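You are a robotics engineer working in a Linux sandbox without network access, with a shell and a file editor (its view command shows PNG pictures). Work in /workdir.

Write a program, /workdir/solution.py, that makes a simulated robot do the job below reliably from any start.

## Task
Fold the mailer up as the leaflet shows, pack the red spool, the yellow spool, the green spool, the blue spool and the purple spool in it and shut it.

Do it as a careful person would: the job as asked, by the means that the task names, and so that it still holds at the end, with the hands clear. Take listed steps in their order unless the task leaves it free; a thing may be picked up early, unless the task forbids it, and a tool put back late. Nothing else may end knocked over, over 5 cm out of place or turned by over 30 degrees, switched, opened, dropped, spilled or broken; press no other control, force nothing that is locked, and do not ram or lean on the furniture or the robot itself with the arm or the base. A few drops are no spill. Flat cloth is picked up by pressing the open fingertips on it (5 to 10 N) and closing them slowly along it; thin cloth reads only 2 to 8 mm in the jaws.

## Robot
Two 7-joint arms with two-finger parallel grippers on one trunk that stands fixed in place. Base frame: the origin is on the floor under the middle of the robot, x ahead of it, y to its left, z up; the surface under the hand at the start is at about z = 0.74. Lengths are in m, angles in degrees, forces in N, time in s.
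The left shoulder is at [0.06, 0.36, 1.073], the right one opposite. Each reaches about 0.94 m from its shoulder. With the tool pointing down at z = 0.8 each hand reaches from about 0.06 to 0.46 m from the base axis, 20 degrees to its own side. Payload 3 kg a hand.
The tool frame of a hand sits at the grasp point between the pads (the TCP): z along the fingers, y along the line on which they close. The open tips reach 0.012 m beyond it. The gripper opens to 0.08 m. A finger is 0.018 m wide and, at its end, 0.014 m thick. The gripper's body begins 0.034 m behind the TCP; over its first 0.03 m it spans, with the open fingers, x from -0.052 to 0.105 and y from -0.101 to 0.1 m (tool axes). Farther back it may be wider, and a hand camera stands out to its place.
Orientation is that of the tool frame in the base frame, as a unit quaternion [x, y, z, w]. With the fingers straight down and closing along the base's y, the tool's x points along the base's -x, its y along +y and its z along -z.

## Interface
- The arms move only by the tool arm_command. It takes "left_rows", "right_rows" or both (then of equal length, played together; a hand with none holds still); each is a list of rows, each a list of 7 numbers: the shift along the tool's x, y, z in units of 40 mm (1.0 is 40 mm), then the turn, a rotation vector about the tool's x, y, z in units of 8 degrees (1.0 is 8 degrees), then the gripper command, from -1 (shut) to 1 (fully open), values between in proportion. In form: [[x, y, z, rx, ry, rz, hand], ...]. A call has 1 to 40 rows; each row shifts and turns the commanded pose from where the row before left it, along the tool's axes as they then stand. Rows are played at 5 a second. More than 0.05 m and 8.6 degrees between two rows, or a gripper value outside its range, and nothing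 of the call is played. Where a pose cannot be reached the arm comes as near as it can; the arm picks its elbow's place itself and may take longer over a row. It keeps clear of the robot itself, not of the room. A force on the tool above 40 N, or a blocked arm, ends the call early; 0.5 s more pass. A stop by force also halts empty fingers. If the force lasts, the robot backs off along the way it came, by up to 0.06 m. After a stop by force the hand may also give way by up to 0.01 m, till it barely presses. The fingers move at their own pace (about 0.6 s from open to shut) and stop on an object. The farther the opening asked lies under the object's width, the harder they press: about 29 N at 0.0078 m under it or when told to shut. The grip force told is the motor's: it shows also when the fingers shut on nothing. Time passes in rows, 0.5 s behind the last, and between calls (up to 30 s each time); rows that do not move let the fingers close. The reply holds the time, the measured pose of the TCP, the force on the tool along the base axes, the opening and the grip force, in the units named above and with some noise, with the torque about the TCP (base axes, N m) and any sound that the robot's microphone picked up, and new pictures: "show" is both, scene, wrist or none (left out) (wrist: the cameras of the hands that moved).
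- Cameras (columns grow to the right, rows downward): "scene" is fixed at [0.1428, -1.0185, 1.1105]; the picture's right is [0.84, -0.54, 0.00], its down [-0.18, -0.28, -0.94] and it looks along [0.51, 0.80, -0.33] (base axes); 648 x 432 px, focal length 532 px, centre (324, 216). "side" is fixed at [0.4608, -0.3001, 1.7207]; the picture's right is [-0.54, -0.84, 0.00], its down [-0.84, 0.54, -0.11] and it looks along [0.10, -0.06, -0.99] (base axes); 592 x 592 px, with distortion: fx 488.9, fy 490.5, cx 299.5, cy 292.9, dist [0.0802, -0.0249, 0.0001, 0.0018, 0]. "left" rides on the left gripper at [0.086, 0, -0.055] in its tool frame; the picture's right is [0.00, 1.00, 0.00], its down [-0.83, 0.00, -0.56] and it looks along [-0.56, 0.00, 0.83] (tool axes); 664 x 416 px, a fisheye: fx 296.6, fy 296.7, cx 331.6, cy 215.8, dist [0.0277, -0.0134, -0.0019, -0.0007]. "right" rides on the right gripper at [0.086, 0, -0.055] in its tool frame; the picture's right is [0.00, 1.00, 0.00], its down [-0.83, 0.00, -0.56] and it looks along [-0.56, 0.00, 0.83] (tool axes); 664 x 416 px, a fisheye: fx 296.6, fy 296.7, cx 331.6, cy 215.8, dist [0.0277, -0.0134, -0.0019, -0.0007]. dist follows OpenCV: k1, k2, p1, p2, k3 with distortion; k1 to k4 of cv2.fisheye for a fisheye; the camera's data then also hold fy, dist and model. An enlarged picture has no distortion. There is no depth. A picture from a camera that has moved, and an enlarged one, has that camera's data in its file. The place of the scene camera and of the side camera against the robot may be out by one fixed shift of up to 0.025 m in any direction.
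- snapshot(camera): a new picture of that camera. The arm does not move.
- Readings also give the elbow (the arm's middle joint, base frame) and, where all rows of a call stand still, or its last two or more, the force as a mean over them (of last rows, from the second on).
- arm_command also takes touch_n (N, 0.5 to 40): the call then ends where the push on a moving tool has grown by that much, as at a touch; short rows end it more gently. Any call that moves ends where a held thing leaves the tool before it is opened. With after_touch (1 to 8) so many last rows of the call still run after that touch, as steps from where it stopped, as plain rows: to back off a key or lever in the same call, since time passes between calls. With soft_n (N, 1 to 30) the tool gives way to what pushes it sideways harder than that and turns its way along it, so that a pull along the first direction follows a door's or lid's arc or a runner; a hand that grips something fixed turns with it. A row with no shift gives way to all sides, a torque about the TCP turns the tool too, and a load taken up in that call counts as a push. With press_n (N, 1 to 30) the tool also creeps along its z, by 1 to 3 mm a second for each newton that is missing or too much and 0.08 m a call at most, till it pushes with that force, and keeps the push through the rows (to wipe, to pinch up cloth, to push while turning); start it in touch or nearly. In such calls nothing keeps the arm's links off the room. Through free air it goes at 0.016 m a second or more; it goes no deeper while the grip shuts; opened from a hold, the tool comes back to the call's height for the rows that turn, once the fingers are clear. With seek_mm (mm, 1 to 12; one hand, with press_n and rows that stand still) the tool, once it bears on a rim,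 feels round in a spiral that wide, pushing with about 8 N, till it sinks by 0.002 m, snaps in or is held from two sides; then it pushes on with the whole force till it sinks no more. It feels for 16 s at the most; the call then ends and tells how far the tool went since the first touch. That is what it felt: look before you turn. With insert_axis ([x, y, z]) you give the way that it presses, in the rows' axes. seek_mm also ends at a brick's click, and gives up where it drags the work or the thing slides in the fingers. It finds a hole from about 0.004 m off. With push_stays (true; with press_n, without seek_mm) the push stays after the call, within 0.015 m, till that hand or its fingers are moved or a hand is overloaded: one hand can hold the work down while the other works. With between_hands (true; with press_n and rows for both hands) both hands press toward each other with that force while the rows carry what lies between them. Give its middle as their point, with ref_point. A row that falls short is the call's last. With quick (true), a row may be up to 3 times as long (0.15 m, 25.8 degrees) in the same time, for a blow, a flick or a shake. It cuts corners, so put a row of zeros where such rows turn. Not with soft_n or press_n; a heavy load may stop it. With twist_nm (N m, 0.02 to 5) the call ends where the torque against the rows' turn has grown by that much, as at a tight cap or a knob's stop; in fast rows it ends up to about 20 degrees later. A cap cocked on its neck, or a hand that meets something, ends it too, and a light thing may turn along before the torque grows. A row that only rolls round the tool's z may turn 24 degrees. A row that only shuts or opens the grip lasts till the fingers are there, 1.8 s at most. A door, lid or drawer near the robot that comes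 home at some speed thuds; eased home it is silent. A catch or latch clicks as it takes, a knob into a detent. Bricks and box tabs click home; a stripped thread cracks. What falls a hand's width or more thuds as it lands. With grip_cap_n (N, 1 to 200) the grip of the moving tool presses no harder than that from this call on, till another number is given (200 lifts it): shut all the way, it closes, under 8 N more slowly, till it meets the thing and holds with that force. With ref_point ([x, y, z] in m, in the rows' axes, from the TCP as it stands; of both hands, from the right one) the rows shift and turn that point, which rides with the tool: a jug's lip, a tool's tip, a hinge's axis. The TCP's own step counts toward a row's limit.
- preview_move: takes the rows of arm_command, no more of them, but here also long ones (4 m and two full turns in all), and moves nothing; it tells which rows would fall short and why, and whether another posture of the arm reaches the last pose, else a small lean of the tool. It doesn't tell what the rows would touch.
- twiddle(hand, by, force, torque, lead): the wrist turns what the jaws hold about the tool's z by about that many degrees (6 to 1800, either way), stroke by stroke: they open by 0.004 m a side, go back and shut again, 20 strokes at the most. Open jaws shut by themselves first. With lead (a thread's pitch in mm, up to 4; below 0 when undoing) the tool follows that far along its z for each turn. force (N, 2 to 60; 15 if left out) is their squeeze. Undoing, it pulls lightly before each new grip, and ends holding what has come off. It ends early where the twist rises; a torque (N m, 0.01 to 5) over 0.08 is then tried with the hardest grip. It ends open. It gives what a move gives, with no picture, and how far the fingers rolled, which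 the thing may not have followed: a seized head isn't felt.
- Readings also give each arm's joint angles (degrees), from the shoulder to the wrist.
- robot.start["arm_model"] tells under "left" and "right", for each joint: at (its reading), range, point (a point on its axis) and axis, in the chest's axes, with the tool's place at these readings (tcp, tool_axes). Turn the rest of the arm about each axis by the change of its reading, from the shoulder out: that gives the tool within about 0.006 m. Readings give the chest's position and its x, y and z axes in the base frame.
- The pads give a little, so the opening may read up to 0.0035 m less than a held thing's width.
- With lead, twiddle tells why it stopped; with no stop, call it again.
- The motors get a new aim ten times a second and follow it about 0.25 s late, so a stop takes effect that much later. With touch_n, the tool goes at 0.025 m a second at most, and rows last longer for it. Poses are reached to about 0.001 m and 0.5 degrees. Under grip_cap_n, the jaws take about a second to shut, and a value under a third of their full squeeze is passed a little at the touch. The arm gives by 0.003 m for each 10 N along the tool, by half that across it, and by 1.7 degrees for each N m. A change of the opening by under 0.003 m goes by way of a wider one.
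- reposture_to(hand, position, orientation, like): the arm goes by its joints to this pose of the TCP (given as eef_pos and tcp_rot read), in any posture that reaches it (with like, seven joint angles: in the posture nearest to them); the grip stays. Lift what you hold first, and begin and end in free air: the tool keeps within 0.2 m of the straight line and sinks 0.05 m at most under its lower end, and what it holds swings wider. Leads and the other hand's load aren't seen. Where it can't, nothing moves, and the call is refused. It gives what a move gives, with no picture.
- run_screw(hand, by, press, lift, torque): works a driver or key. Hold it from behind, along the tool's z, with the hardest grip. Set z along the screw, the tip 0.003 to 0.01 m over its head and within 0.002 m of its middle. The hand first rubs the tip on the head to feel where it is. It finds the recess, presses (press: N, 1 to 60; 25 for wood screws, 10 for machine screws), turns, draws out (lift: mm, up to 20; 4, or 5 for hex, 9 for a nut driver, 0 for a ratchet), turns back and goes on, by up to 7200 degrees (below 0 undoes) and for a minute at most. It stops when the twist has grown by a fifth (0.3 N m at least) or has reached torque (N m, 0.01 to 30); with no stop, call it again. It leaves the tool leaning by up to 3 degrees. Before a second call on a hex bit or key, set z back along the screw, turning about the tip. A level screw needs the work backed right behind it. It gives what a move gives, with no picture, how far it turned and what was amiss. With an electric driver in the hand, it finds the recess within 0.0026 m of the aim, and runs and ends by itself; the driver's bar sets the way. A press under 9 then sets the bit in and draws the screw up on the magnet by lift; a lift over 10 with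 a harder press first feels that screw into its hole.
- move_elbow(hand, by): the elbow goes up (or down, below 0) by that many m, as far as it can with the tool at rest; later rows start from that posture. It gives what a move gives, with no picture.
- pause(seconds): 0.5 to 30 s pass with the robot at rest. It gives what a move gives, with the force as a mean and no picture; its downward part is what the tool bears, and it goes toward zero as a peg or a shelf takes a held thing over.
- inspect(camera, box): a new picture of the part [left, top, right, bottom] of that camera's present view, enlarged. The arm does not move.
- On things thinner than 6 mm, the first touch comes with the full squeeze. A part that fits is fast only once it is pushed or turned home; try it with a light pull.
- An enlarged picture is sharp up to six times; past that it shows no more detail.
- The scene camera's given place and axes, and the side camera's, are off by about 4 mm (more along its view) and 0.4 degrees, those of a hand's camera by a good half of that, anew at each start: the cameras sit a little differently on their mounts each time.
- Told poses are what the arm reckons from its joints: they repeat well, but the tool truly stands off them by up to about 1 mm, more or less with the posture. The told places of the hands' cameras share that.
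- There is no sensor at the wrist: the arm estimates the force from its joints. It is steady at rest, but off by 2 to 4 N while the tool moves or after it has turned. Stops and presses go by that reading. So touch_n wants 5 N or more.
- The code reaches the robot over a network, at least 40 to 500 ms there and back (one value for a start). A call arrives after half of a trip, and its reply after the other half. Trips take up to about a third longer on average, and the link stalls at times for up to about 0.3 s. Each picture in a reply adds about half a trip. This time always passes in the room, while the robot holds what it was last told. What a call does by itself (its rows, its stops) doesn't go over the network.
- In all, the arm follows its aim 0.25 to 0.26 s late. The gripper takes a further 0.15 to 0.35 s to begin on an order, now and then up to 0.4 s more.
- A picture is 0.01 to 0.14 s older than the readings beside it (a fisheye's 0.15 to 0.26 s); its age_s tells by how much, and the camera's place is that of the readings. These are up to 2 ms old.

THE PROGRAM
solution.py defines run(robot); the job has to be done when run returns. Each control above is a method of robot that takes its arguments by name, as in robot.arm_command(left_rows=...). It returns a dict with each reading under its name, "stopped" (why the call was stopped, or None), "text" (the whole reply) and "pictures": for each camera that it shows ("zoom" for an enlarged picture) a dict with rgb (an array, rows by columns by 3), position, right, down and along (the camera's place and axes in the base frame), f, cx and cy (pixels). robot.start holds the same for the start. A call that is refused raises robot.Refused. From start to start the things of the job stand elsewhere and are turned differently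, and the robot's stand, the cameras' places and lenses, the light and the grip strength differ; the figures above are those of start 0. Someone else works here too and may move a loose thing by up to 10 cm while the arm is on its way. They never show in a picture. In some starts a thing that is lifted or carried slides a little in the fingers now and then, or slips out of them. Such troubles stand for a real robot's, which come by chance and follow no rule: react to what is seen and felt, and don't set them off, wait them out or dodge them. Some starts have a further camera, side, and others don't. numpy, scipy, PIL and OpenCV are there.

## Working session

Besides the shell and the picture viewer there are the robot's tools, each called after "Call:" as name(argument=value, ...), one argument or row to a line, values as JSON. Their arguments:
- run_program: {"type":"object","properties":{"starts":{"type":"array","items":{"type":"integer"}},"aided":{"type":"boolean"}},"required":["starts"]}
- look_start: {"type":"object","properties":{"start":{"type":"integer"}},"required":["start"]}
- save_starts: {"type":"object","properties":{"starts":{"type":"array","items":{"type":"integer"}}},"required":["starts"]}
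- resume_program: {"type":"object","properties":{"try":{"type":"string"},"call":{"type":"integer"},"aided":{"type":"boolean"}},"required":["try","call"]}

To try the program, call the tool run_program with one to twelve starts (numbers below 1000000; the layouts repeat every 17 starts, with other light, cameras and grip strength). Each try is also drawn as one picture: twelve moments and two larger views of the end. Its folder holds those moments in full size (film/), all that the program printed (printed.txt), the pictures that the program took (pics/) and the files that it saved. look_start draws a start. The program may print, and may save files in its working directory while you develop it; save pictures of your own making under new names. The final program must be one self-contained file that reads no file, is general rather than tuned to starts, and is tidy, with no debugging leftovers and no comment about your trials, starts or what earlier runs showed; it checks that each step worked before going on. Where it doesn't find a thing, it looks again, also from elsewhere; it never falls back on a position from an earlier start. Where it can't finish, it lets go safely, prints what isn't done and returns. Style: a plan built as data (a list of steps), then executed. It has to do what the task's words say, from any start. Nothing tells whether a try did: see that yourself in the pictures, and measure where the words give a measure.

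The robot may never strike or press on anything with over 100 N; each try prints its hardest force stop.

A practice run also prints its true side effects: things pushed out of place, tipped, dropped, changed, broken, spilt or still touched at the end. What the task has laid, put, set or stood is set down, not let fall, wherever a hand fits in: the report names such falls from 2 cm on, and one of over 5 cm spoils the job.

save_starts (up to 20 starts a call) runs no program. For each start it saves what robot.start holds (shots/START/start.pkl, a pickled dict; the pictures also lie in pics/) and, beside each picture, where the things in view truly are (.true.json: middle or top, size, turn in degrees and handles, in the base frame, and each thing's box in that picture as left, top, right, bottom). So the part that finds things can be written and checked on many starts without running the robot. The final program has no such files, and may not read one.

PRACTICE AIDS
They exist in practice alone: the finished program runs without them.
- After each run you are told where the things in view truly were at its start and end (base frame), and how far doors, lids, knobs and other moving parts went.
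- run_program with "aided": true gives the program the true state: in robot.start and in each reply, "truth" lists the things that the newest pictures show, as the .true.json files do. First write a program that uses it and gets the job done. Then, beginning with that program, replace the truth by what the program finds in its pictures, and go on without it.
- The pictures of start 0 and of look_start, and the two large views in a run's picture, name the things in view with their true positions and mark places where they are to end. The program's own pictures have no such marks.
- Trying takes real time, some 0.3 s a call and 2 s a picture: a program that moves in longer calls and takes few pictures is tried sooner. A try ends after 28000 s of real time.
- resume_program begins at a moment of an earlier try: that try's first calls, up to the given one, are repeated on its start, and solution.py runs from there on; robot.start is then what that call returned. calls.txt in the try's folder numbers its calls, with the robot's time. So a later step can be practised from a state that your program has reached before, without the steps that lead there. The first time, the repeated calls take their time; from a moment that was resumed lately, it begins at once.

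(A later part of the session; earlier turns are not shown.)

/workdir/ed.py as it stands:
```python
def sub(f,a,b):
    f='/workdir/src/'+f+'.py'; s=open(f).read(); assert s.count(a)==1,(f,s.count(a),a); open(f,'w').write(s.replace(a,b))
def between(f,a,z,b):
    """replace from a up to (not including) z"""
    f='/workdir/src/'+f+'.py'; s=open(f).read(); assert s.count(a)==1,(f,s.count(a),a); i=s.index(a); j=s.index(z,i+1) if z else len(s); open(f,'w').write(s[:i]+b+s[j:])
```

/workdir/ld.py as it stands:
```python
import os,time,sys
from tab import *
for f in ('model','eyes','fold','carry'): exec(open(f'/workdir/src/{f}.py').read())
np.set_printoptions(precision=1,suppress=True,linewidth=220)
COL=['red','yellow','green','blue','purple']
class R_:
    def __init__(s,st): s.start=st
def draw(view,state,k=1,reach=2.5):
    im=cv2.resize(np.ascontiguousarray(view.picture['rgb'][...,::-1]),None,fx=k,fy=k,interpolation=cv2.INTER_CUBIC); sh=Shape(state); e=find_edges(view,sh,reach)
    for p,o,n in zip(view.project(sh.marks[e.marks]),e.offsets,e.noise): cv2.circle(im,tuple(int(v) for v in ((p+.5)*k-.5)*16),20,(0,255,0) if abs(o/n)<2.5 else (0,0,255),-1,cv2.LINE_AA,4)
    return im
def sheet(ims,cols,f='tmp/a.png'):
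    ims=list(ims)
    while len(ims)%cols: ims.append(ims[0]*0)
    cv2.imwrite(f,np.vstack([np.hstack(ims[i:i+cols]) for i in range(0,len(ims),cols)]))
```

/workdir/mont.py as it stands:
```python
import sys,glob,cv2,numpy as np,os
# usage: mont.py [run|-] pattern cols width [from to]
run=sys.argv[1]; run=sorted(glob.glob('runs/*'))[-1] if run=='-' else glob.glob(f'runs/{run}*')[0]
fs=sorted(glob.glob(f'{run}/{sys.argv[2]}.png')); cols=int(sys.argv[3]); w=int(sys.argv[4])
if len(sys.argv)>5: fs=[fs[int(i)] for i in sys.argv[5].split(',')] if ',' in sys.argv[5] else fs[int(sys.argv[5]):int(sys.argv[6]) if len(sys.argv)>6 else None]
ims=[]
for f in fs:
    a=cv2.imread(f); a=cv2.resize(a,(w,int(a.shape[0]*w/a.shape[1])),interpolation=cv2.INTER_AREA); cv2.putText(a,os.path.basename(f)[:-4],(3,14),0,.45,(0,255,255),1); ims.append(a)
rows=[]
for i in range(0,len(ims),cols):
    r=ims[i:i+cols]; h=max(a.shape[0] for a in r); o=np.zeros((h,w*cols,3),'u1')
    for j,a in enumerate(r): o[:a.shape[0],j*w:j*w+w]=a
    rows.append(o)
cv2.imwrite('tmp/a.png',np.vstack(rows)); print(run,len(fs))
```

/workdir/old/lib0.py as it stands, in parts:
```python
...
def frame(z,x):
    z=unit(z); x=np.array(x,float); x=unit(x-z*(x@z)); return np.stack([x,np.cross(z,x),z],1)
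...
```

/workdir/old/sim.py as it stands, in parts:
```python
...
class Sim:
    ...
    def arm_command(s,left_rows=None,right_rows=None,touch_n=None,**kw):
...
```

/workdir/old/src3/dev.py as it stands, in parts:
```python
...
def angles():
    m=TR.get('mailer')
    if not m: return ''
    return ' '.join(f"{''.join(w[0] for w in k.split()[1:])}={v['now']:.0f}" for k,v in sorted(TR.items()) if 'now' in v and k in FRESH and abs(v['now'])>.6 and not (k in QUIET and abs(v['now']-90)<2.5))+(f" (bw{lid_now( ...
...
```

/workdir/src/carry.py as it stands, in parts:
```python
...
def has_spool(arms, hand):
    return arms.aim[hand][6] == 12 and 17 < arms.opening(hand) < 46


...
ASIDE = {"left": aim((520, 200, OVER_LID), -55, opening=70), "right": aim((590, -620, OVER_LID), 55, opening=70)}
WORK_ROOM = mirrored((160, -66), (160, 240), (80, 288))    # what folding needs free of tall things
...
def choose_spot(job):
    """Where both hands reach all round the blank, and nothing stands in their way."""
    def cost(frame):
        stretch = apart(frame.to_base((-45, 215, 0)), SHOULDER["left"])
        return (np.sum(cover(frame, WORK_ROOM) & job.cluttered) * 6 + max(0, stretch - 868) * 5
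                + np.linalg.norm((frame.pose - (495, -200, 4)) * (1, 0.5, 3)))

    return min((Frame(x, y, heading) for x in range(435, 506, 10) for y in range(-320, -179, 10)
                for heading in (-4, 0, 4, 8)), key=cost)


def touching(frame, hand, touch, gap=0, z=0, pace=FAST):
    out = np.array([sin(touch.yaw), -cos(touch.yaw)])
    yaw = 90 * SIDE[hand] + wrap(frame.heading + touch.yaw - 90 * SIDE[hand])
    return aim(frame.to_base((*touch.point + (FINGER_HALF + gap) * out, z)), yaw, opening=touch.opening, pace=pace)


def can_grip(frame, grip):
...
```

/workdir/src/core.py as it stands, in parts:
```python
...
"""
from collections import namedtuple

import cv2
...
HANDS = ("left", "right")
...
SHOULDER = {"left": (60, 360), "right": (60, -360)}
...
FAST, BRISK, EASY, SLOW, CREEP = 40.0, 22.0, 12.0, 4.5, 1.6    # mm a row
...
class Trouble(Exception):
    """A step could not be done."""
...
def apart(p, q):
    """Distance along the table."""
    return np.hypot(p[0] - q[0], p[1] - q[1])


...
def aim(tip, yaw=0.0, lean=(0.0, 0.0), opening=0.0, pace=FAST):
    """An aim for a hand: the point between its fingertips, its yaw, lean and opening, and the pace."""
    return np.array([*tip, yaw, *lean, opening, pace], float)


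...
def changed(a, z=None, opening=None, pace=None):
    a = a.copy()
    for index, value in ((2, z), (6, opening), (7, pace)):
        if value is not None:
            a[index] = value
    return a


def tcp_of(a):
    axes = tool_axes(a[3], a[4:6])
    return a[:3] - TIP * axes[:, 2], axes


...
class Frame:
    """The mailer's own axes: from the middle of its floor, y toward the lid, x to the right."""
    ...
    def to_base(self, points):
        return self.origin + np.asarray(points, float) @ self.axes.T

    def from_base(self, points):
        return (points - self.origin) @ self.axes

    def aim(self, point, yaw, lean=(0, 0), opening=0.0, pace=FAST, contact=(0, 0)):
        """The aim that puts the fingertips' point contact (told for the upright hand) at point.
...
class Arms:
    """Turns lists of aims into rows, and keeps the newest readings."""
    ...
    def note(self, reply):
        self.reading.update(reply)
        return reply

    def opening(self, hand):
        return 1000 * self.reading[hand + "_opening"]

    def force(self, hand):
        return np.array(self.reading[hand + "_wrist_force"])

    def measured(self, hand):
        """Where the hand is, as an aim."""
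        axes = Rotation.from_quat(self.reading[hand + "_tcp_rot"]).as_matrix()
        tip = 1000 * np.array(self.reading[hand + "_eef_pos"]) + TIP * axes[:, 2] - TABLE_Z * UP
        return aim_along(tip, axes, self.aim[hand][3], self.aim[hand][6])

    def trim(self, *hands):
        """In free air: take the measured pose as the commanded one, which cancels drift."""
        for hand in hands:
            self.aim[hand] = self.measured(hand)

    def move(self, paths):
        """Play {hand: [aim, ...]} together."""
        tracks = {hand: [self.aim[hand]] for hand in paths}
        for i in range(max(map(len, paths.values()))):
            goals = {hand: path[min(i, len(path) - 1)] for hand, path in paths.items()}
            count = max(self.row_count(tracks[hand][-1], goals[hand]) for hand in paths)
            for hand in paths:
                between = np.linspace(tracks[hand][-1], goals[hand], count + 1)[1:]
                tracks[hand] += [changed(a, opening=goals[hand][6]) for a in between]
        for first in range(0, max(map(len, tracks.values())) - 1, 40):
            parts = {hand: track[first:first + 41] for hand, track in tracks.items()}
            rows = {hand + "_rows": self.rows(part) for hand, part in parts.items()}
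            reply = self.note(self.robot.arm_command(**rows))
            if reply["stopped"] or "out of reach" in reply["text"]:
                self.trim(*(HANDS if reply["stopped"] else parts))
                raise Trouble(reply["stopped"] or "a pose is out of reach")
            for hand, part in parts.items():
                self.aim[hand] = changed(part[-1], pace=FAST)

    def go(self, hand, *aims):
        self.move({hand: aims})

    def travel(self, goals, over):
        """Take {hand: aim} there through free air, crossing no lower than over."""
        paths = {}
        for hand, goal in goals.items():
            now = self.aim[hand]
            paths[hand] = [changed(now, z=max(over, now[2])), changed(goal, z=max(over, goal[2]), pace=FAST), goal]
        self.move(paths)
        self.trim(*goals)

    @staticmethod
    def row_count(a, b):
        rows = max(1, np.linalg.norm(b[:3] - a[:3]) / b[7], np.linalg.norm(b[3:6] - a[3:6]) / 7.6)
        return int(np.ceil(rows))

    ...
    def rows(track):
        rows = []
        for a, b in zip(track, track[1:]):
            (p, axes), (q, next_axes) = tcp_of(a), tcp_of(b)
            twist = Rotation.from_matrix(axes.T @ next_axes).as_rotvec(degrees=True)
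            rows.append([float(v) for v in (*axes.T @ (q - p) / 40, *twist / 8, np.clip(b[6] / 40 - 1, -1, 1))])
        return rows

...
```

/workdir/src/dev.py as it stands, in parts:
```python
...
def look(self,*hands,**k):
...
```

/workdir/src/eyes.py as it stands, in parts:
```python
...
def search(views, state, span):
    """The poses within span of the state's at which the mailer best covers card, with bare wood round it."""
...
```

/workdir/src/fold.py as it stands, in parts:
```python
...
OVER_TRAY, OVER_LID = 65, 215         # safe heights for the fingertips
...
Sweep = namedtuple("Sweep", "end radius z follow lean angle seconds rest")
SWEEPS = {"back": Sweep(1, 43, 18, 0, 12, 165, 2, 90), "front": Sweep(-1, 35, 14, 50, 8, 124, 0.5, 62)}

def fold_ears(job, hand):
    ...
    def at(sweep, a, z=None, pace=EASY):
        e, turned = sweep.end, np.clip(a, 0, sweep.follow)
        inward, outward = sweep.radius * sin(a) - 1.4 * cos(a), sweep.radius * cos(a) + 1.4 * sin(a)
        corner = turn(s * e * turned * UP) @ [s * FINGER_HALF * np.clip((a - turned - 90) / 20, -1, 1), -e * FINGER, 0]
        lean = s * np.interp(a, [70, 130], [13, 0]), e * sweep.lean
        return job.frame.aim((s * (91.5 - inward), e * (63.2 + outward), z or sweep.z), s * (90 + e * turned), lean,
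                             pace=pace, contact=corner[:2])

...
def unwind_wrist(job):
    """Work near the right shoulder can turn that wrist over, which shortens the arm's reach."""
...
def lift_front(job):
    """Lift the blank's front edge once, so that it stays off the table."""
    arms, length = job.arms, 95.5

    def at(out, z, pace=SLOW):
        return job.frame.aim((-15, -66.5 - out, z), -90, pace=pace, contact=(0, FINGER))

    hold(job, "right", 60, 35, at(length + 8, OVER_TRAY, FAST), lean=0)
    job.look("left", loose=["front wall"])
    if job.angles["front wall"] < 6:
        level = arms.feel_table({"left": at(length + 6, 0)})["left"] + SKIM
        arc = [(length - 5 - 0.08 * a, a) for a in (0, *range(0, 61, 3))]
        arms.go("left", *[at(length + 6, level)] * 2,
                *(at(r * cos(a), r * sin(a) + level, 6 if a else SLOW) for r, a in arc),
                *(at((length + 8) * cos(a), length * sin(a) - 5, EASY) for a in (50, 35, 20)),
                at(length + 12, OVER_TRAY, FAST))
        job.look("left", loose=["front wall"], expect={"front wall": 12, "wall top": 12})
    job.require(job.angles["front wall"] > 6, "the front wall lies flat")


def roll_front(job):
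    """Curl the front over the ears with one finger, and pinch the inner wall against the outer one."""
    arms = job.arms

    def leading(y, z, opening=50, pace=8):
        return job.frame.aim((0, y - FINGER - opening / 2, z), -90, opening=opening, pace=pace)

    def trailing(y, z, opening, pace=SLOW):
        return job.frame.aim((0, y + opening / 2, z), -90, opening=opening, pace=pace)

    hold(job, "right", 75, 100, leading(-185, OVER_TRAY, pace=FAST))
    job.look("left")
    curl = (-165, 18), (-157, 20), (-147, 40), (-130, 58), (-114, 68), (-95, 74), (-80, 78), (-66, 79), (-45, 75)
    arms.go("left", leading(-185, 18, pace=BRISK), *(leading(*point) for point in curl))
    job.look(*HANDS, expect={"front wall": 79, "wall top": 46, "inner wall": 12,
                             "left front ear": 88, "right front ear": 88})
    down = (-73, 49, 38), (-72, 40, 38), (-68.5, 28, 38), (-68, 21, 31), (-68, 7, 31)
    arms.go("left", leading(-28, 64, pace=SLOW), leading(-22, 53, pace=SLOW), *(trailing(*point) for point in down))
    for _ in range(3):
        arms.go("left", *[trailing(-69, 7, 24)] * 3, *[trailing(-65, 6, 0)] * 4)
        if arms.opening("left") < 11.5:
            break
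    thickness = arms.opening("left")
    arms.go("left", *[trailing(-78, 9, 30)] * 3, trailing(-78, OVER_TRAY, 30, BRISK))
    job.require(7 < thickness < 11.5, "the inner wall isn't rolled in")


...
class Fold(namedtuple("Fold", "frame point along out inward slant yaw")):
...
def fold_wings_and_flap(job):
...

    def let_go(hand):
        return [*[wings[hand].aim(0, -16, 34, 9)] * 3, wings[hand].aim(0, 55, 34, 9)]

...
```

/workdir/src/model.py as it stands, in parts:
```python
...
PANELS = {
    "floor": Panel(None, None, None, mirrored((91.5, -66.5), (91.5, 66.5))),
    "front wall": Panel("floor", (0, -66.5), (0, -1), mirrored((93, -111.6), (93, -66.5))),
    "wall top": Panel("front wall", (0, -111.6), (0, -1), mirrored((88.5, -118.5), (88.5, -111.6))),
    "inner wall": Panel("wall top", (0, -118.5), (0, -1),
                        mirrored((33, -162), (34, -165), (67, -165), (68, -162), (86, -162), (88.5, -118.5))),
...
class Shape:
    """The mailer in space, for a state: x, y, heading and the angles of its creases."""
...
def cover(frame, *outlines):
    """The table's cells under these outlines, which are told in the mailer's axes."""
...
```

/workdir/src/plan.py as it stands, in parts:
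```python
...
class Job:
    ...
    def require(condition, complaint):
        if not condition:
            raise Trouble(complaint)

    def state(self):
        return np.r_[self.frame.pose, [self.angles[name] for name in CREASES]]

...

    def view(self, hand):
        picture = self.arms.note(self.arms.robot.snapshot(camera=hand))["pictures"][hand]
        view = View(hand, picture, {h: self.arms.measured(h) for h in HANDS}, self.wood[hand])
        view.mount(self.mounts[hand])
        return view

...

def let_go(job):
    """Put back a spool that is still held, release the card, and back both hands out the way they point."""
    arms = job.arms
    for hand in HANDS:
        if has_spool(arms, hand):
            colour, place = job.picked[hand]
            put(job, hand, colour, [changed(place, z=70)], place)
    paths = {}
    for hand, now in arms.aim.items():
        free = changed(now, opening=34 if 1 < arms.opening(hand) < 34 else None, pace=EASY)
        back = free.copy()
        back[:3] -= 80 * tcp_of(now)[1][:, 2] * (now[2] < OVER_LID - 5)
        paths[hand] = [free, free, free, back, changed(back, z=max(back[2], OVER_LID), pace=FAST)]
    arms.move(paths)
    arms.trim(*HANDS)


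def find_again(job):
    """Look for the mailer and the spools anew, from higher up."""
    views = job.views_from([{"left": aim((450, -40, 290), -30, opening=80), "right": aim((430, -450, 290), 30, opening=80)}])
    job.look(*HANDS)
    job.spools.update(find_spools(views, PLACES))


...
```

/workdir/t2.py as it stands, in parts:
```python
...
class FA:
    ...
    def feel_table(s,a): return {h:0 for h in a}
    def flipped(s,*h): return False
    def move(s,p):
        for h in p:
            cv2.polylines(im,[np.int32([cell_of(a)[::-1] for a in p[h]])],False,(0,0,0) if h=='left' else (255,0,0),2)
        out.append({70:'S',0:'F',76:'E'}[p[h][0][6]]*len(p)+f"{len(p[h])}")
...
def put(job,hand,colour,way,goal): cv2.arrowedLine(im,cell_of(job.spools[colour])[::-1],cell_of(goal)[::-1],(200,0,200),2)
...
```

```bash
cd /workdir; ./tr 044 2 9
```

```text
== 044_start20
 .123 245s 460,-229,4 fw8 wt13 lfe67 rfe68 t0 | [-1 -65 7] F[-2 -0 -3] o0 j-3 | [66 100 5] F[3 -5 23] o0 j-60
 .124 247s 460,-229,4 fw8 wt13 lfe67 rfe68 t0 | [-0 -63 66] F[-1 -3 -2] o30 j-2 | [66 100 5] F[3 -4 22] o0 j-60
TROUBLE Couldn't roll the inner wall over: the inner wall isn't rolled in [('roll_front', 669), ('require', 1041)]
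 .138 275s 460,-229,4 wt97 iw51 t0 | [-0 -52 7] F[-1 0 -1] o32 j-2 | [66 100 5] F[1 -4 25] o0 j-58
 .139 276s 459,-230,4 wt76 iw84 t0 | [-0 -57 9] F[-1 -2 -3] o24 j-2 | [66 102 5] F[-0 -1 6] o0 j-58
TROUBLE Couldn't roll the inner wall over: stopped in row 4 (left hand): the held thing left the tool; the commanded pose is now the measured one [('roll_front', 664), ('go', 169), ('move', 164)]
 TEXT left hand : row 2 (row 2: the arm would meet the robot's body; short by 0.015 m and 2.0 degrees)
 .151 296s 390,-242,40 fw22 wt33 iw28 lfe68 rbe88 t0 | [-80 -137 55] F[-2 2 -2] o50 j-1 | [72 169 5] F[-2 -6 25] o0 j-62
TROUBLE Couldn't roll the inner wall over: a pose is out of reach [('roll_front', 658), ('go', 169), ('move', 164)]
== 044_start26
 .43 70s 495,-200,4 t0 | [-46 0 5] F[-4 -6 16] o0 j-10 | [152 -0 5] F[-2 -1 -2] o0 j3
 .44 72s 495,-200,4 t0 | [-46 0 5] F[0 -5 2] o0 j-10 | [152 0 0] F[-1 -1 -2] o13 j3
TROUBLE Couldn't fold the right side up: stopped in row 5 (right hand): the force on the tool passed its limit at 40 N [('fold_side', 568), ('feel_table', 201), ('move', 164)]
 TEXT right hand : row 5 (row 5: joint 6, 7 at its end (1 is at the shoulder); short by 0.016 m and 6.0 degrees)
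 .101 195s 498,-201,3 ls79 lbe86 lfe65 rs79 rfe66 t0 | [-59 1 5] F[-2 -6 13] o0 j-5 | [92 -44 85] F[-2 -2 1] o0 j140
TROUBLE Couldn't fold the right ears in: a pose is out of reach [('fold_ears', 608), ('go', 169), ('move', 164)]
 TEXT right hand : row 5 (row 5: joint 6, 7 at its end (1 is at the shoulder); short by 0.013 m and 1.0 degrees)
 .102 197s 497,-200,3 ls79 lbe86 lfe65 rs79 rfe66 t0 | [-64 1 19] F[-0 -5 0] o0 j-4 | [94 -45 94] F[-3 -2 -0] o0 j140
TROUBLE Couldn't fold the right ears in: a pose is out of reach [('let_go', 1152), ('move', 164)]
== 044_start31
 TEXT right hand : row 5 (row 5: joint 6, 7 at its end (1 is at the shoulder); short by 0.018 m and 7.0 degrees)
 .95 209s 497,-251,0 ls78 lfe66 rs78 rfe68 t0 | [-59 1 5] F[-1 -2 8] o0 j-6 | [92 -47 84] F[3 2 -3] o0 j136
TROUBLE Couldn't fold the right ears in: a pose is out of reach [('fold_ears', 608), ('go', 169), ('move', 164)]
 TEXT right hand : row 4 (row 4: joint 6, 7 at its end (1 is at the shoulder); short by 0.007 m and 0.0 degrees)
 .96 210s 497,-250,0 ls78 lfe66 rs78 rfe68 t0 | [-62 -0 8] F[-0 1 -6] o0 j-5 | [94 -46 88] F[3 2 -3] o0 j137
TROUBLE Couldn't fold the right ears in: a pose is out of reach [('let_go', 1152), ('move', 164)]
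 TEXT right hand : row 4 (row 4: joint 6, 7 at its end (1 is at the shoulder); short by 0.007 m and 0.0 degrees)
 .97 212s 497,-250,0 ls78 lfe66 rs78 rfe68 t0 | [-64 -0 19] F[0 -0 -6] o0 j-5 | [94 -48 93] F[3 3 -2] o0 j137
TROUBLE Couldn't fold the right ears in: a pose is out of reach [('let_go', 1152), ('move', 164)]
```

```bash
cd /workdir && cat > x2.py <<'E'
def run(robot):
    global VERBOSE,log; VERBOSE=False; L=log; log=lambda *a:None
    A=Arms(robot); h='right'
    for op,pace,zz,lean in ((0,1.6,-2.2,0),(0,4.5,-2.2,0),(6,1.6,-2.2,0),(6,4.5,-2.2,0),(70,1.6,-2.2,0),(0,.7,-1.5,0),(0,1.6,-2.2,3)):
        out=[]
        for i in range(8):
            a=aim((480+3*i,-660,4+.17*i),94,(0,-lean),opening=op,pace=BRISK)
            A.travel({h:a},0)
            try: A.go(h,changed(a,z=zz,pace=pace)); out.append(f"{A.measured(h)[2]:.1f}/{A.force(h)[2]:.0f}")
            except Trouble as e: out.append(f"STOP{A.measured(h)[2]:.1f}"); last=A.reading['text']
        L(op,pace,lean,*out)
E
./mk x2.py; ./lg 044_start20 | sed -n '/lift the front/,/TROUBLE/p' | cut -c1-110
```

```text
## lift the front wall 105 203
 .106 206s 458,-230,4 ls79 lfe67 rs80 rfe68 t0 | [-149 -0 65] F[-2 -1 -2] o0 j-0 | [52 34 31] F[0 1 3] o0 j-9
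 .107 208s 458,-230,4 ls79 lfe67 rs80 rfe68 t0 | [-149 0 65] F[-3 -2 -3] o0 j-0 | [52 36 31] F[-0 1 3] o0 j-62
 .108 210s 458,-230,4 lfe67 rs80 rfe68 t0 | [-14 -185 65] F[-2 -2 -2] o0 j-2 | [53 36 8] F[1 -0 4] o0 j-71
 .109 212s 458,-230,4 lfe67 rs80 rfe68 t0 | [-14 -184 65] F[-2 -2 -1] o0 j-2 | [53 35 3] F[5 -3 25] o0 j-73
 look110 l 0.93 err [1.1 0.4 -0.3] 459,-230,4 ls79 lfe67 rs77 rfe68
 .111 214s 458,-230,4 lfe67 rs80 rfe68 t0 | [-15 -183 4] F[-2 -1 -2] o0 j-3 | [52 35 3] F[4 -2 25] o0 j-73
 .112 215s 458,-230,4 lfe67 rs80 rfe68 t0 | [-15 -183 0] F[-6 -3 5] o0 j-3 | [52 35 3] F[4 -2 25] o0 j-73
 .113 223s 459,-229,4 fw7 wt7 lfe67 rs79 rfe68 t0 | [-15 -189 65] F[-1 -0 -2] o0 j-2 | [53 35 3] F[1 -1 26] o0
 look114 l 0.96 err [0.2 -0.6 -0.6] 459,-230,3 fw4 wt14 ls78 lfe67 rs79 rfe68
## roll the inner wall over 114 223
 .115 226s 458,-229,4 ls78 lfe67 rs79 t0 | [-150 1 64] F[-3 -2 -2] o0 j0 | [66 101 32] F[-0 -0 3] o0 j-57
 .116 228s 458,-229,4 fw7 wt7 rs79 t0 | [-1 -224 65] F[-1 -2 -2] o50 j-2 | [67 101 9] F[1 0 2] o0 j-60
 .117 230s 459,-229,4 fw7 wt7 rs79 t0 | [-1 -225 65] F[-1 -2 -3] o50 j-2 | [67 100 5] F[4 -8 24] o0 j-60
 look118 l 0.96 err [-0.8 0.3 -0.5] 458,-229,3 fw6 wt12 ls79 lfe67 rs85 rfe68
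 .119 237s 460,-229,4 fw8 wt13 lfe67 rfe68 t0 | [0 -85 76] F[-2 -3 -3] o50 j-2 | [66 100 5] F[2 -5 24] o0 j-60
 look121 l r 0.64 err [-0.8 -0.6 0.1] 459,-230,4 fw69 wt46 iw12 ls81 rs78
 .122 242s 460,-229,4 fw8 wt13 lfe67 rfe68 t0 | [-1 -52 8] F[-2 -2 -1] o31 j-3 | [66 100 5] F[3 -5 23] o0 j-60
 .123 245s 460,-229,4 fw8 wt13 lfe67 rfe68 t0 | [-1 -65 7] F[-2 -0 -3] o0 j-3 | [66 100 5] F[3 -5 23] o0 j-60
 .124 247s 460,-229,4 fw8 wt13 lfe67 rfe68 t0 | [-0 -63 66] F[-1 -3 -2] o30 j-2 | [66 100 5] F[3 -4 22] o0 j-6
TROUBLE Couldn't roll the inner wall over: the inner wall isn't rolled in [('roll_front', 669), ('require', 10
```

Call:
run_program(
  starts=[26],
  aided=true,
)

```text
start 26: the program ran to its end; ended at 163 s after 112 calls; force stops 3, the hardest at 40 N; side effects: none; picture: runs/045_start26/film.png
truly, at the start (base frame, m): mailer middle [0.538, -0.371, 0.741], turned -69.0 degrees; red spool middle [0.544, -0.568, 0.751], turned -3.0 degrees; mailer inside top [0.539, -0.371, 0.743], turned -69.0 degrees; yellow spool middle [0.657, -0.544, 0.751], turned -110.0 degrees; green spool middle [0.42, -0.554, 0.751], turned 93.0 degrees; blue spool middle [0.515, -0.116, 0.751], turned 23.0 degrees; purple spool middle [0.619, -0.074, 0.751], turned -94.0 degrees; mailer inner wall middle [0.406, -0.421, 0.741], turned to 0.0 degrees (shut 90.0, open 0.0); mailer wall top middle [0.43, -0.412, 0.741], turned to -0.0 degrees (shut 90.0, open 0.0); mailer front wall middle [0.454, -0.403, 0.741], turned to -0.0 degrees (shut 90.0, open 0.0); mailer right front ear middle [0.492, -0.51, 0.741], turned to -0.0 degrees (shut 90.0, open 0.0); mailer right side middle [0.578, -0.478, 0.741], turned to 0.0 degrees (shut 90.0, open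 0.0); mailer left front ear middle [0.412, -0.297, 0.741], turned to -0.0 degrees (shut 90.0, open 0.0); mailer left side middle [0.497, -0.264, 0.741], turned to 0.0 degrees (shut 90.0, open 0.0); mailer back wall middle [0.621, -0.34, 0.741], turned to -0.0 degrees (shut 90.0, open 0.0); mailer right back ear middle [0.661, -0.447, 0.741], turned to 0.0 degrees (shut 90.0, open 0.0)
truly, at the end (base frame, m): mailer middle [0.538, -0.371, 0.741], turned -69.0 degrees; red spool middle [0.544, -0.568, 0.751], turned -3.0 degrees; mailer inside top [0.539, -0.371, 0.743], turned -69.0 degrees; yellow spool middle [0.657, -0.544, 0.751], turned -110.0 degrees; green spool middle [0.42, -0.554, 0.751], turned 93.0 degrees; blue spool middle [0.515, -0.116, 0.751], turned 23.0 degrees; purple spool middle [0.619, -0.074, 0.751], turned -94.0 degrees; mailer right front ear middle [0.492, -0.51, 0.741], turned to -0.0 degrees (shut 90.0, open 0.0); mailer right side middle [0.578, -0.478, 0.741], turned to 0.0 degrees (shut 90.0, open 0.0); dobby lag middle [0.285, -0.77, 0.747], turned -180.0 degrees; mailer inner wall middle [0.406, -0.421, 0.741], turned to 0.0 degrees (shut 90.0, open 0.0); mailer wall top middle [0.43, -0.412, 0.741], turned to -0.0 degrees (shut 90.0, open 0.0); mailer front wall middle [0.454, -0.403, 0.741], turned to -0.0 degrees (shut 90.0, open 0.0); mailer right back ear middle [0.661, -0.447, 0.741], turned to 0.0 degrees (shut 90.0, open 0.0); dobby lag middle [0.285, -0.83, 0.747], turned -180.0 degrees; dobby lag middle [0.285, -0.89, 0.747], turned -180.0 degrees
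truly, parts that move: mailer inner wall turns from 90 (shut) to 0 (open) degrees: 0 at the start, 0 to 0 on the way, 0 at the end; mailer wall top turns from 90 (shut) to 0 (open) degrees: -0 at the start, -0 to -0 on the way, -0 at the end; mailer front wall turns from 90 (shut) to 0 (open) degrees: -0 at the start, -0 to -0 on the way, -0 at the end; mailer right front ear turns from 90 (shut) to 0 (open) degrees: -0 at the start, -0 to -0 on the way, -0 at the end; mailer right side turns from 90 (shut) to 0 (open) degrees: 0 at the start, 0 to 0 on the way, 0 at the end; mailer left front ear turns from 90 (shut) to 0 (open) degrees: -0 at the start, -0 to -0 on the way, -0 at the end; mailer left side turns from 90 (shut) to 0 (open) degrees: 0 at the start, 0 to 0 on the way, 0 at the end; mailer back wall turns from 90 (shut) to 0 (open) degrees: -0 at the start, -0 to -0 on the way, -0 at the end
```

```bash
cd /workdir && ./lg 045 | cut -c1-250
```

```text
0 1.6 0 0.1/5 0.1/5 STOP0.2 0.2/4 0.1/7 0.2/5 0.1/4 0.0/5
0 4.5 0 0.0/3 0.1/3 0.1/5 -0.1/5 STOP0.3 0.3/4 0.1/6 0.0/6
6 1.6 0 0.0/4 0.1/3 0.0/4 0.0/5 STOP-0.1 -0.2/5 -0.2/4 -0.1/2
6 4.5 0 0.2/5 0.2/4 -0.1/5 0.3/4 0.0/4 0.0/4 0.0/6 0.2/5
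70 1.6 0 -0.1/5 0.3/6 0.2/4 0.1/4 -0.1/3 0.0/7 0.0/2 0.1/4
0 0.7 0 0.0/4 0.0/4 0.0/1 0.0/3 0.1/4 0.1/2 0.1/1 0.1/3
0 1.6 3 0.6/3 0.4/3 0.2/6 0.5/6 0.6/5 0.6/6 0.7/5 0.3/6
```

```bash
cd /workdir && ls old; grep -n "def " old/e10.py old/e11.py | head -20; sed -n '/def front/,/def run/p' old/e11.py | head -50; ./lg 020 | cut -c1-170 | tail -22
```

```text
e1.py
e10.py
e11.py
e12.py
e13.py
e14.py
e15.py
e16.py
e17.py
e18.py
e19.py
e2.py
e3.py
e4.py
e5.py
e6.py
e7.py
e8.py
e9.py
geo.py
lib0.py
loc.py
sim.py
src3
old/e10.py:1:def front(A):
old/e10.py:21:def main(robot):
old/e11.py:1:def front(A):
old/e11.py:22:def main(robot):
def front(A):
    fr=true_frame(); h='right'
    A.move({h:[changed(A.aim[h],z=60),fr.aim((100,-150,60),90),fr.aim((15,-185,60),90)]})
    hold(A,fr,'left',-60,35,0); fr=true_frame(); state(A,fr,'hold','left')
    c=Crease((15,-66.5),(0,-1),95.5); L=95.5
    at=lambda r,z,pace=SLOW:c.aim(fr,90,r,z,pace,FINGER)
    A.move({h:[at(L+6,6,30)]}); A.trim(h)
    R=lambda a:L-4.5-.08*a
    A.move({h:[at(L+4,-.3),at(R(0),-.3),at(R(0),-.3)]+[at(R(a)*cos(a),R(a)*sin(a)-.3,6) for a in np.arange(3,61,3)]}); state(A,fr,'lift',h)
    if TR['mailer front wall']['now']<20: return
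    A.move({h:[at((L+6)*cos(a),L*sin(a)-5,EASY) for a in (50,35,20)]}); state(A,fr,'rel',h)
    hold(A,fr,'left',-75,100); fr=true_frame(); state(A,fr,'hold','left')
    lead=lambda y,z,o=50,pace=8:fr.aim((0,y-FINGER-o/2,z),90,opening=o,pace=pace)
    A.move({h:[lead(-190,18,0,FAST),lead(-165,18)]})
    for P in ([(-157,20),(-147,40),(-130,58),(-114,68),(-95,74)],[(-80,78),(-66,79)],[(-45,75)],[(-28,64)],[(-20,49)],[(-22,35)],[(-25,17)]):
        stop=A.move({h:[lead(*p) for p in P]},**({'touch_n':18} if P[0][1]<40 and len(P)==1 else {})); state(A,fr,str(P[-1]),h)
        if stop: return
    zoom(A,'scene',fr.to_base((0,-50,30)),120)
    for o in (30,18,12,7):
        A.move({h:[fr.aim((0,-63,17),90,opening=o)]}); state(A,fr,f'o{o}',h); log(A.reading['right_finger_force'])
    A.move({h:[fr.aim((0,-63,17),90,opening=30)]}); state(A,fr,f'open',h)
def main(robot):
    A=Arms(robot); _take(robot.start); fr=true_frame()
    A.move({'right':[changed(A.aim['right'],z=25)]}); A.trim('right')
    for h in ('left','right'):
        s=SIDE[h]
        if h=='right':
            A.move({'right':[changed(A.aim['right'],z=65),fr.aim((130,100,65),90)]})
        hold(A,fr,OTHER[h],-s*70,0,over=60 if h=='right' else 15)
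        fr=true_frame()
        for e in (1,-1): fold_ear(A,fr,h,e,165 if e>0 else 125+8*s,2*(e>0))
    front(A)
90.0 swept: lbe=161 ls=75 rs=79 |473,-201,1 y-90 t0 l@[-73 46.2 10.2] d[-0.4 0.6 0.5] F[1 -2 5] o0
95.6 ear: lbe=92 ls=75 rs=79 |473,-201,1 y-90 t0 l@[-75.6 98.9 59.5] d[-0.3 -0.1 -0 ] F[1 -1 3] o0
100.7 swept: lfe=115 ls=87 rs=79 |474,-202,1 y-90 t0 l@[-52.6 -62.9 10.2] d[-0.3 0.5 -0 ] F[1 -2 5] o0
102.8 ear: lfe=58 ls=78 rs=79 |474,-202,1 y-90 t0 l@[-74.9 -98.7 58.9] d[0.4 0.3 -0.6] F[-1 -2 3] o0
113.3 swept: lbe=92 lfe=58 ls=78 rbe=158 rs=75 |474,-202,1 y-90 t0 r@[72.4 44.8 9.9] d[-0.2 -0.8 0.2] F[3 3 -5] o0
118.8 ear: lbe=91 lfe=58 ls=78 rbe=88 rs=75 |476,-203,1 y-90 t0 r@[74.9 97.9 60 ] d[-0.3 -1.2 0.5] F[1 0 -6] o0
125.0 swept: lbe=91 lfe=58 ls=78 rfe=125 rs=80 |477,-202,1 y-90 t0 r@[57.3 -55.7 10.3] d[-0.1 -0.1 0.6] F[3 0 -5] o0
127.4 ear: lbe=91 lfe=58 ls=78 rfe=63 rs=77 |477,-202,1 y-90 t0 r@[75.4 -99.9 58.6] d[0.2 -0.9 -0.9] F[2 2 -6] o0
135.6 hold: lbe=91 lfe=58 ls=78 rbe=88 rfe=63 |477,-203,1 y-90 t0 l@[-50.7 35.7 3.4] d[1.1 1.1 8.4] F[-3 -4 18] o0
142.6 lift: fw=35 iw=12 lbe=92 lfe=68 ls=76 rbe=88 rfe=65 wt=32 |479,-203,1 y-90 t0 r@[16.3 -125.7 74.9] d[1.3 -1.6 0.5] F[5 -2 -5] o0
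145.0 rel: fw=12 lbe=92 lfe=58 ls=76 rbe=88 rfe=63 wt=12 |479,-203,1 y-90 t0 r@[15.7 -176.6 27.5] d[0.7 -0.2 -0.2] F[0 2 -8] o0
148.7 hold: fw=12 lbe=91 ls=76 rfe=63 wt=12 |479,-204,2 y-90 t0 l@[-66.4 98.6 5.3] d[0.6 0.6 8.4] F[-5 -6 21] o0
154.3 (-95, 74): fw=44 iw=12 lbe=91 lfe=73 ls=76 wt=38 |480,-204,1 y-90 t0 r@[1.1 -136.3 75.6] d[1.1 -1.8 1.6] F[2 -1 -2] o50
155.9 (-66, 79): fw=64 iw=12 lbe=91 lfe=82 ls=76 wt=42 |480,-204,1 y-90 t0 r@[1 -106.6 80.9] d[1 -1.1 1.9] F[3 0 -2] o50
157.3 (-45, 75): fw=79 iw=12 lbe=91 lfe=86 rfe=90 wt=46 |480,-204,1 y-90 t0 r@[1 -84.4 77 ] d[1 0.1 2 ] F[3 2 -1] o50
158.8 (-28, 64): fw=91 iw=13 lbe=91 lfe=101 ls=80 rfe=110 wt=52 |480,-204,1 y-90 t0 r@[1.1 -66.9 66.6] d[1.1 0.6 2.6] F[1 2 -0] o50
160.2 (-20, 49): fw=92 iw=28 lbe=91 lfe=101 ls=83 rfe=110 wt=58 |480,-204,1 y-90 t0 r@[1.2 -61.1 52.8] d[1.2 -1.6 3.8] F[5 -2 2] o50
161.7 (-22, 35): fw=91 iw=39 lbe=91 lfe=96 ls=84 rfe=94 wt=55 |481,-204,1 y-90 t0 r@[0.7 -60.1 49.7] d[0 0 0] F[1 -3 2] o50
```

```bash
cd /workdir && python3 mont.py 044_start20 'film/*' 2 640 10 12; ./lg 044_start20 | tail -n 12 | cut -c1-170; grep -l "sample box" shots/*/pics/*.true.json | cut -d/ -f2 | sort -un | tr '\n' ' '
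```

```text
runs/044_start20 2
TROUBLE Couldn't roll the inner wall over: a pose is out of reach [('roll_front', 658), ('go', 169), ('move', 164)]
TROUBLE Not done: roll the inner wall over; seat the tabs; raise the back wall and the lid; fold the wings and the flap in; pack the red spool; pack the yellow spool; p 
## take the hands away 151 296
 TEXT left hand out of reach, approached as far as the arm can: row 5 (row 5: the arm would meet the other arm; short by 0.007 m and 0.0 degrees)
 .152 297s 378,-253,41 fw32 wt38 iw30 lfe68 rbe88 t0 | [-83 -119 71] F[-2 -0 -3] o50 j-1 | [78 182 20] F[0 -0 4] o0 j-69
TROUBLE Couldn't take the hands away: a pose is out of reach [('let_go', 1152), ('move', 164)]
 TEXT left hand out of reach, approached as far as the arm can: row 4 (row 4: the arm would meet the other arm; short by 0.01 m and 0.0 degrees)
 .153 299s 377,-254,41 fw33 wt38 iw31 lfe68 rbe88 t0 | [-83 -117 72] F[-3 0 -3] o50 j-1 | [80 183 30] F[0 -1 4] o0 j-68
TROUBLE Couldn't take the hands away: a pose is out of reach [('let_go', 1152), ('move', 164)]
 TEXT left hand out of reach, approached as far as the arm can: row 4 (row 4: the arm would meet the other arm; short by 0.009 m and 0.0 degrees)
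 .154 301s 377,-254,41 fw33 wt40 iw33 ls78 lfe68 rbe88 t0 | [-83 -117 74] F[-2 1 -3] o50 j-1 | [82 182 42] F[-1 -1 3] o0 j-67
TROUBLE Couldn't take the hands away: a pose is out of reach [('let_go', 1152), ('move', 164)]
```

View /workdir/runs/044_start20/film.png

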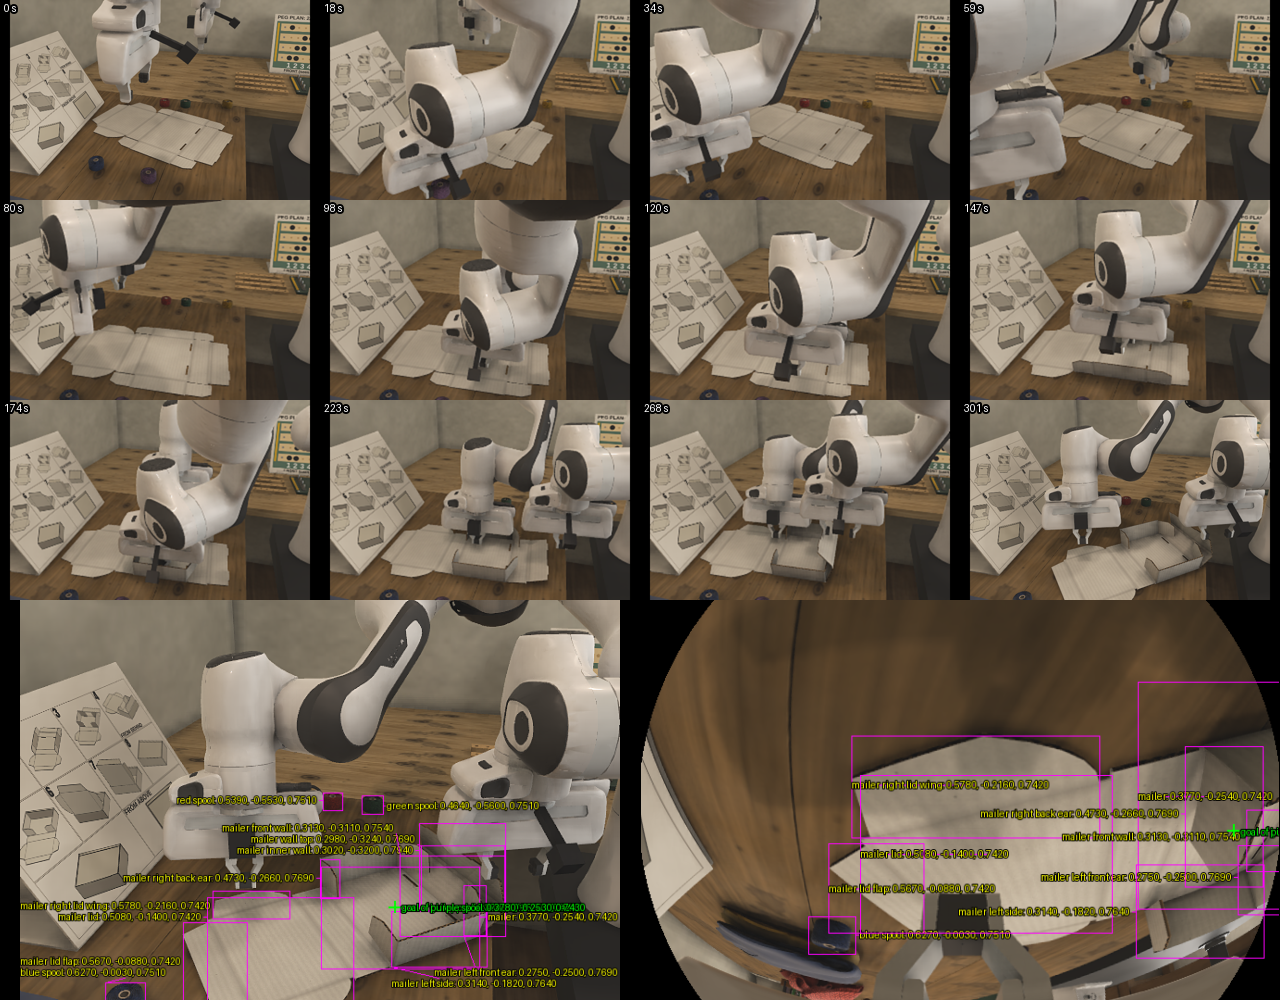

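```bash
cd /workdir && python3 - <<'E'
from ed import *
sub('core','from collections import namedtuple\n','import re\nfrom collections import namedtuple\nfrom contextlib import suppress\n')
between('core','        for first in range(0, max(map(len, tracks','    def go(self','''        for first in range(0, max(map(len, tracks.values())) - 1, 40):
            self.play({hand: track[first:first + 41] for hand, track in tracks.items()}, patience)

    def play(self, tracks, patience):
        """One call. A fingertip that jars on the table stops it, so after a stop it is taken up again, gently."""
        aims = dict(self.aim)
        reply = self.note(self.robot.arm_command(**{hand + "_rows": self.rows(track) for hand, track in tracks.items()}))
        if reply["stopped"]:
            self.trim(*HANDS)
            row = re.search(r"row (\\d+)", reply["stopped"])
            if not patience or not row:
                raise Trouble(reply["stopped"])
            rest = {hand: tracks[hand][max(int(row[1]) - 2, 0):] if hand in tracks else [aims[hand]] for hand in HANDS}
            self.move({hand: [changed(path[0], pace=SLOW), *(changed(a, pace=FAST) for a in path[1:])]
                       for hand, path in rest.items()}, patience - 1)
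        elif "out of reach" in reply["text"]:
            self.trim(*tracks)
            raise Trouble("a pose is out of reach")
        else:
            self.aim.update({hand: changed(track[-1], pace=FAST) for hand, track in tracks.items()})

''')
sub('core','def move(self, paths):','def move(self, paths, patience=2):')
sub('core','return int(np.ceil(rows))','return int(np.ceil(rows - 1e-6))')
sub('fold','e * sweep.lean\n','e * np.interp(a, [45, 95], [0, sweep.lean])\n')
sub('fold','Sweep(-1, 35, 14, 50, 8, 124, 0.5, 62)','Sweep(-1, 33, 14, 50, 5, 121, 0.5, 63)')
between('fold','    curl = (-165, 18)','    job.look(*HANDS, expect={"front wall": 79','''    _, out, high = job.front_edge()
    start, short = np.clip(high - 12, 2, 18), max(0, 88 - np.hypot(out + 66.5, high))
    curl = ((-165, start), (-156, start), (-152, 22), (-146, 36), (-130, 56 - short), (-114, 67 - short),
            (-95, 74 - short), (-80, 78 - short), (-66, 79 - short), (-45, 75 - short / 2))
    arms.go("left", leading(-185, start + 6, pace=BRISK), *(leading(*point) for point in curl))
''')
sub('fold','''    if job.angles["front wall"] < 6:
''','''    if job.front_edge()[2] < 14:
''')
sub('fold','job.require(job.angles["front wall"] > 6,','job.require(job.front_edge()[2] > 11,')
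sub('plan','''    def view(self, hand):''','''    def front_edge(self):
        """The middle of the inner wall's free edge, in the mailer's axes."""
        shape, index = Shape(self.state()), list(PANELS).index("inner wall")
        return self.frame.from_base(shape.origins[index] + shape.axes[index] @ (0, -162, 0))

    def view(self, hand):''')
between('plan','def let_go','def find_again','''def let_go(job):
    """Put back a spool that is still held, release the card, and back the hands out, the lower one last."""
    arms = job.arms
    for hand in sorted(HANDS, key=lambda hand: -arms.aim[hand][2]):
        if has_spool(arms, hand):
            colour, place = job.picked[hand]
            put(job, hand, colour, [changed(place, z=70)], place)
        free = changed(arms.aim[hand], opening=40 if 1 < arms.opening(hand) < 40 else None, pace=EASY)
        back = free.copy()
        back[:3] -= 80 * tcp_of(free)[1][:, 2] * (free[2] < OVER_LID - 5)
        with suppress(Trouble):
            arms.go(hand, free, free, free, back)
    unwind_wrist(job)
    for hand in ("right", "left"):
        now = arms.aim[hand]
        arms.travel({hand: ASIDE[hand]}, OVER_LID if job.angles["back wall"] > 15 else now[2])


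''')
between('carry','    def cost(frame):','def touching','''
    def cost(frame):
        def distance(hand, *point):
            return apart(frame.to_base((*point, 0)), SHOULDER[hand])

        strains = (distance("left", -45, 215) - 868, distance("left", 0, -50) - 765, 322 - distance("right", 70, -105),
                   250 - frame.to_base((0, -225, 0))[0])
        return (np.sum(cover(frame, WORK_ROOM) & job.cluttered) * 6 + np.sum(np.maximum(strains, 0)) * 5
                + np.linalg.norm((frame.pose - (500, -200, 8)) * (1, 0.5, 3)))

    return min((Frame(x, y, heading) for x in range(440, 511, 10) for y in range(-320, -179, 10)
                for heading in (0, 4, 8, 12)), key=cost)


''')
E
sed -i 's/    def flipped(s,\*h): return False/    def twist(s): return 0/' t2.py; ./mk; python3 t2.py 2>&1 | cut -c1-120
```

```text
0 [ 500. -200.    8.] l:purple@-45 r:blue@45 SS32 EE37 SS23 0.3
1 [ 490. -200.    4.] l:purple@-45 r:blue@45 r:red@45 SS29 0.1
2 [ 500. -240.    4.] l:purple@-45 r:blue@45 r:yellow@30 r:green@45 S13 FF10 S13 FF9 SS21 0.2
3 [ 460. -310.    8.] l:purple@-45 l:blue@-45 r:red@45 r:green@45 SS16 0.1
4 [ 500. -200.    8.] l:blue@-45 l:purple@-45 FF16 SS17 0.1
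5 [ 500. -200.    8.] l:blue@-45 l:purple@-45 SS27 0.1
6 [ 500. -240.    4.] r:purple@45 r:blue@45 r:red@45 SS26 0.1
7 [ 500. -230.    8.] l:purple@-45 l:blue@-45 r:yellow@45 FF20 SS12 0.1
8 [ 490. -200.    8.] l:purple@-45 l:blue@-45 SS27 0.1
9 [ 500. -200.    8.] l:purple@-45 l:blue@-45 SS23 0.1
10 [ 500. -200.    8.] l:purple@-45 r:blue@45 r:red@45 r:green@45 FF18 SS23 0.2
11 [ 500. -200.    8.] l:purple@-45 l:blue@-45 r:green@45 r:yellow@30 SS22 0.1
12 [ 470. -250.   12.] l:blue@-45 r:purple@45 SS22 0.1
13 [ 500. -200.    8.] l:purple@-45 l:blue@-45 SS26 0.1
14 [ 480. -300.    8.] l:purple@-45 l:blue@-45 r:yellow@30 S13 SS20 0.1
15 [ 490. -180.    8.] l:blue@-30 l:purple@-45 r:yellow@45 r:green@45 SS26 0.1
16 [ 500. -200.    8.] l:blue@-45 r:purple@45 SS38 EE37 SS23 0.3
```

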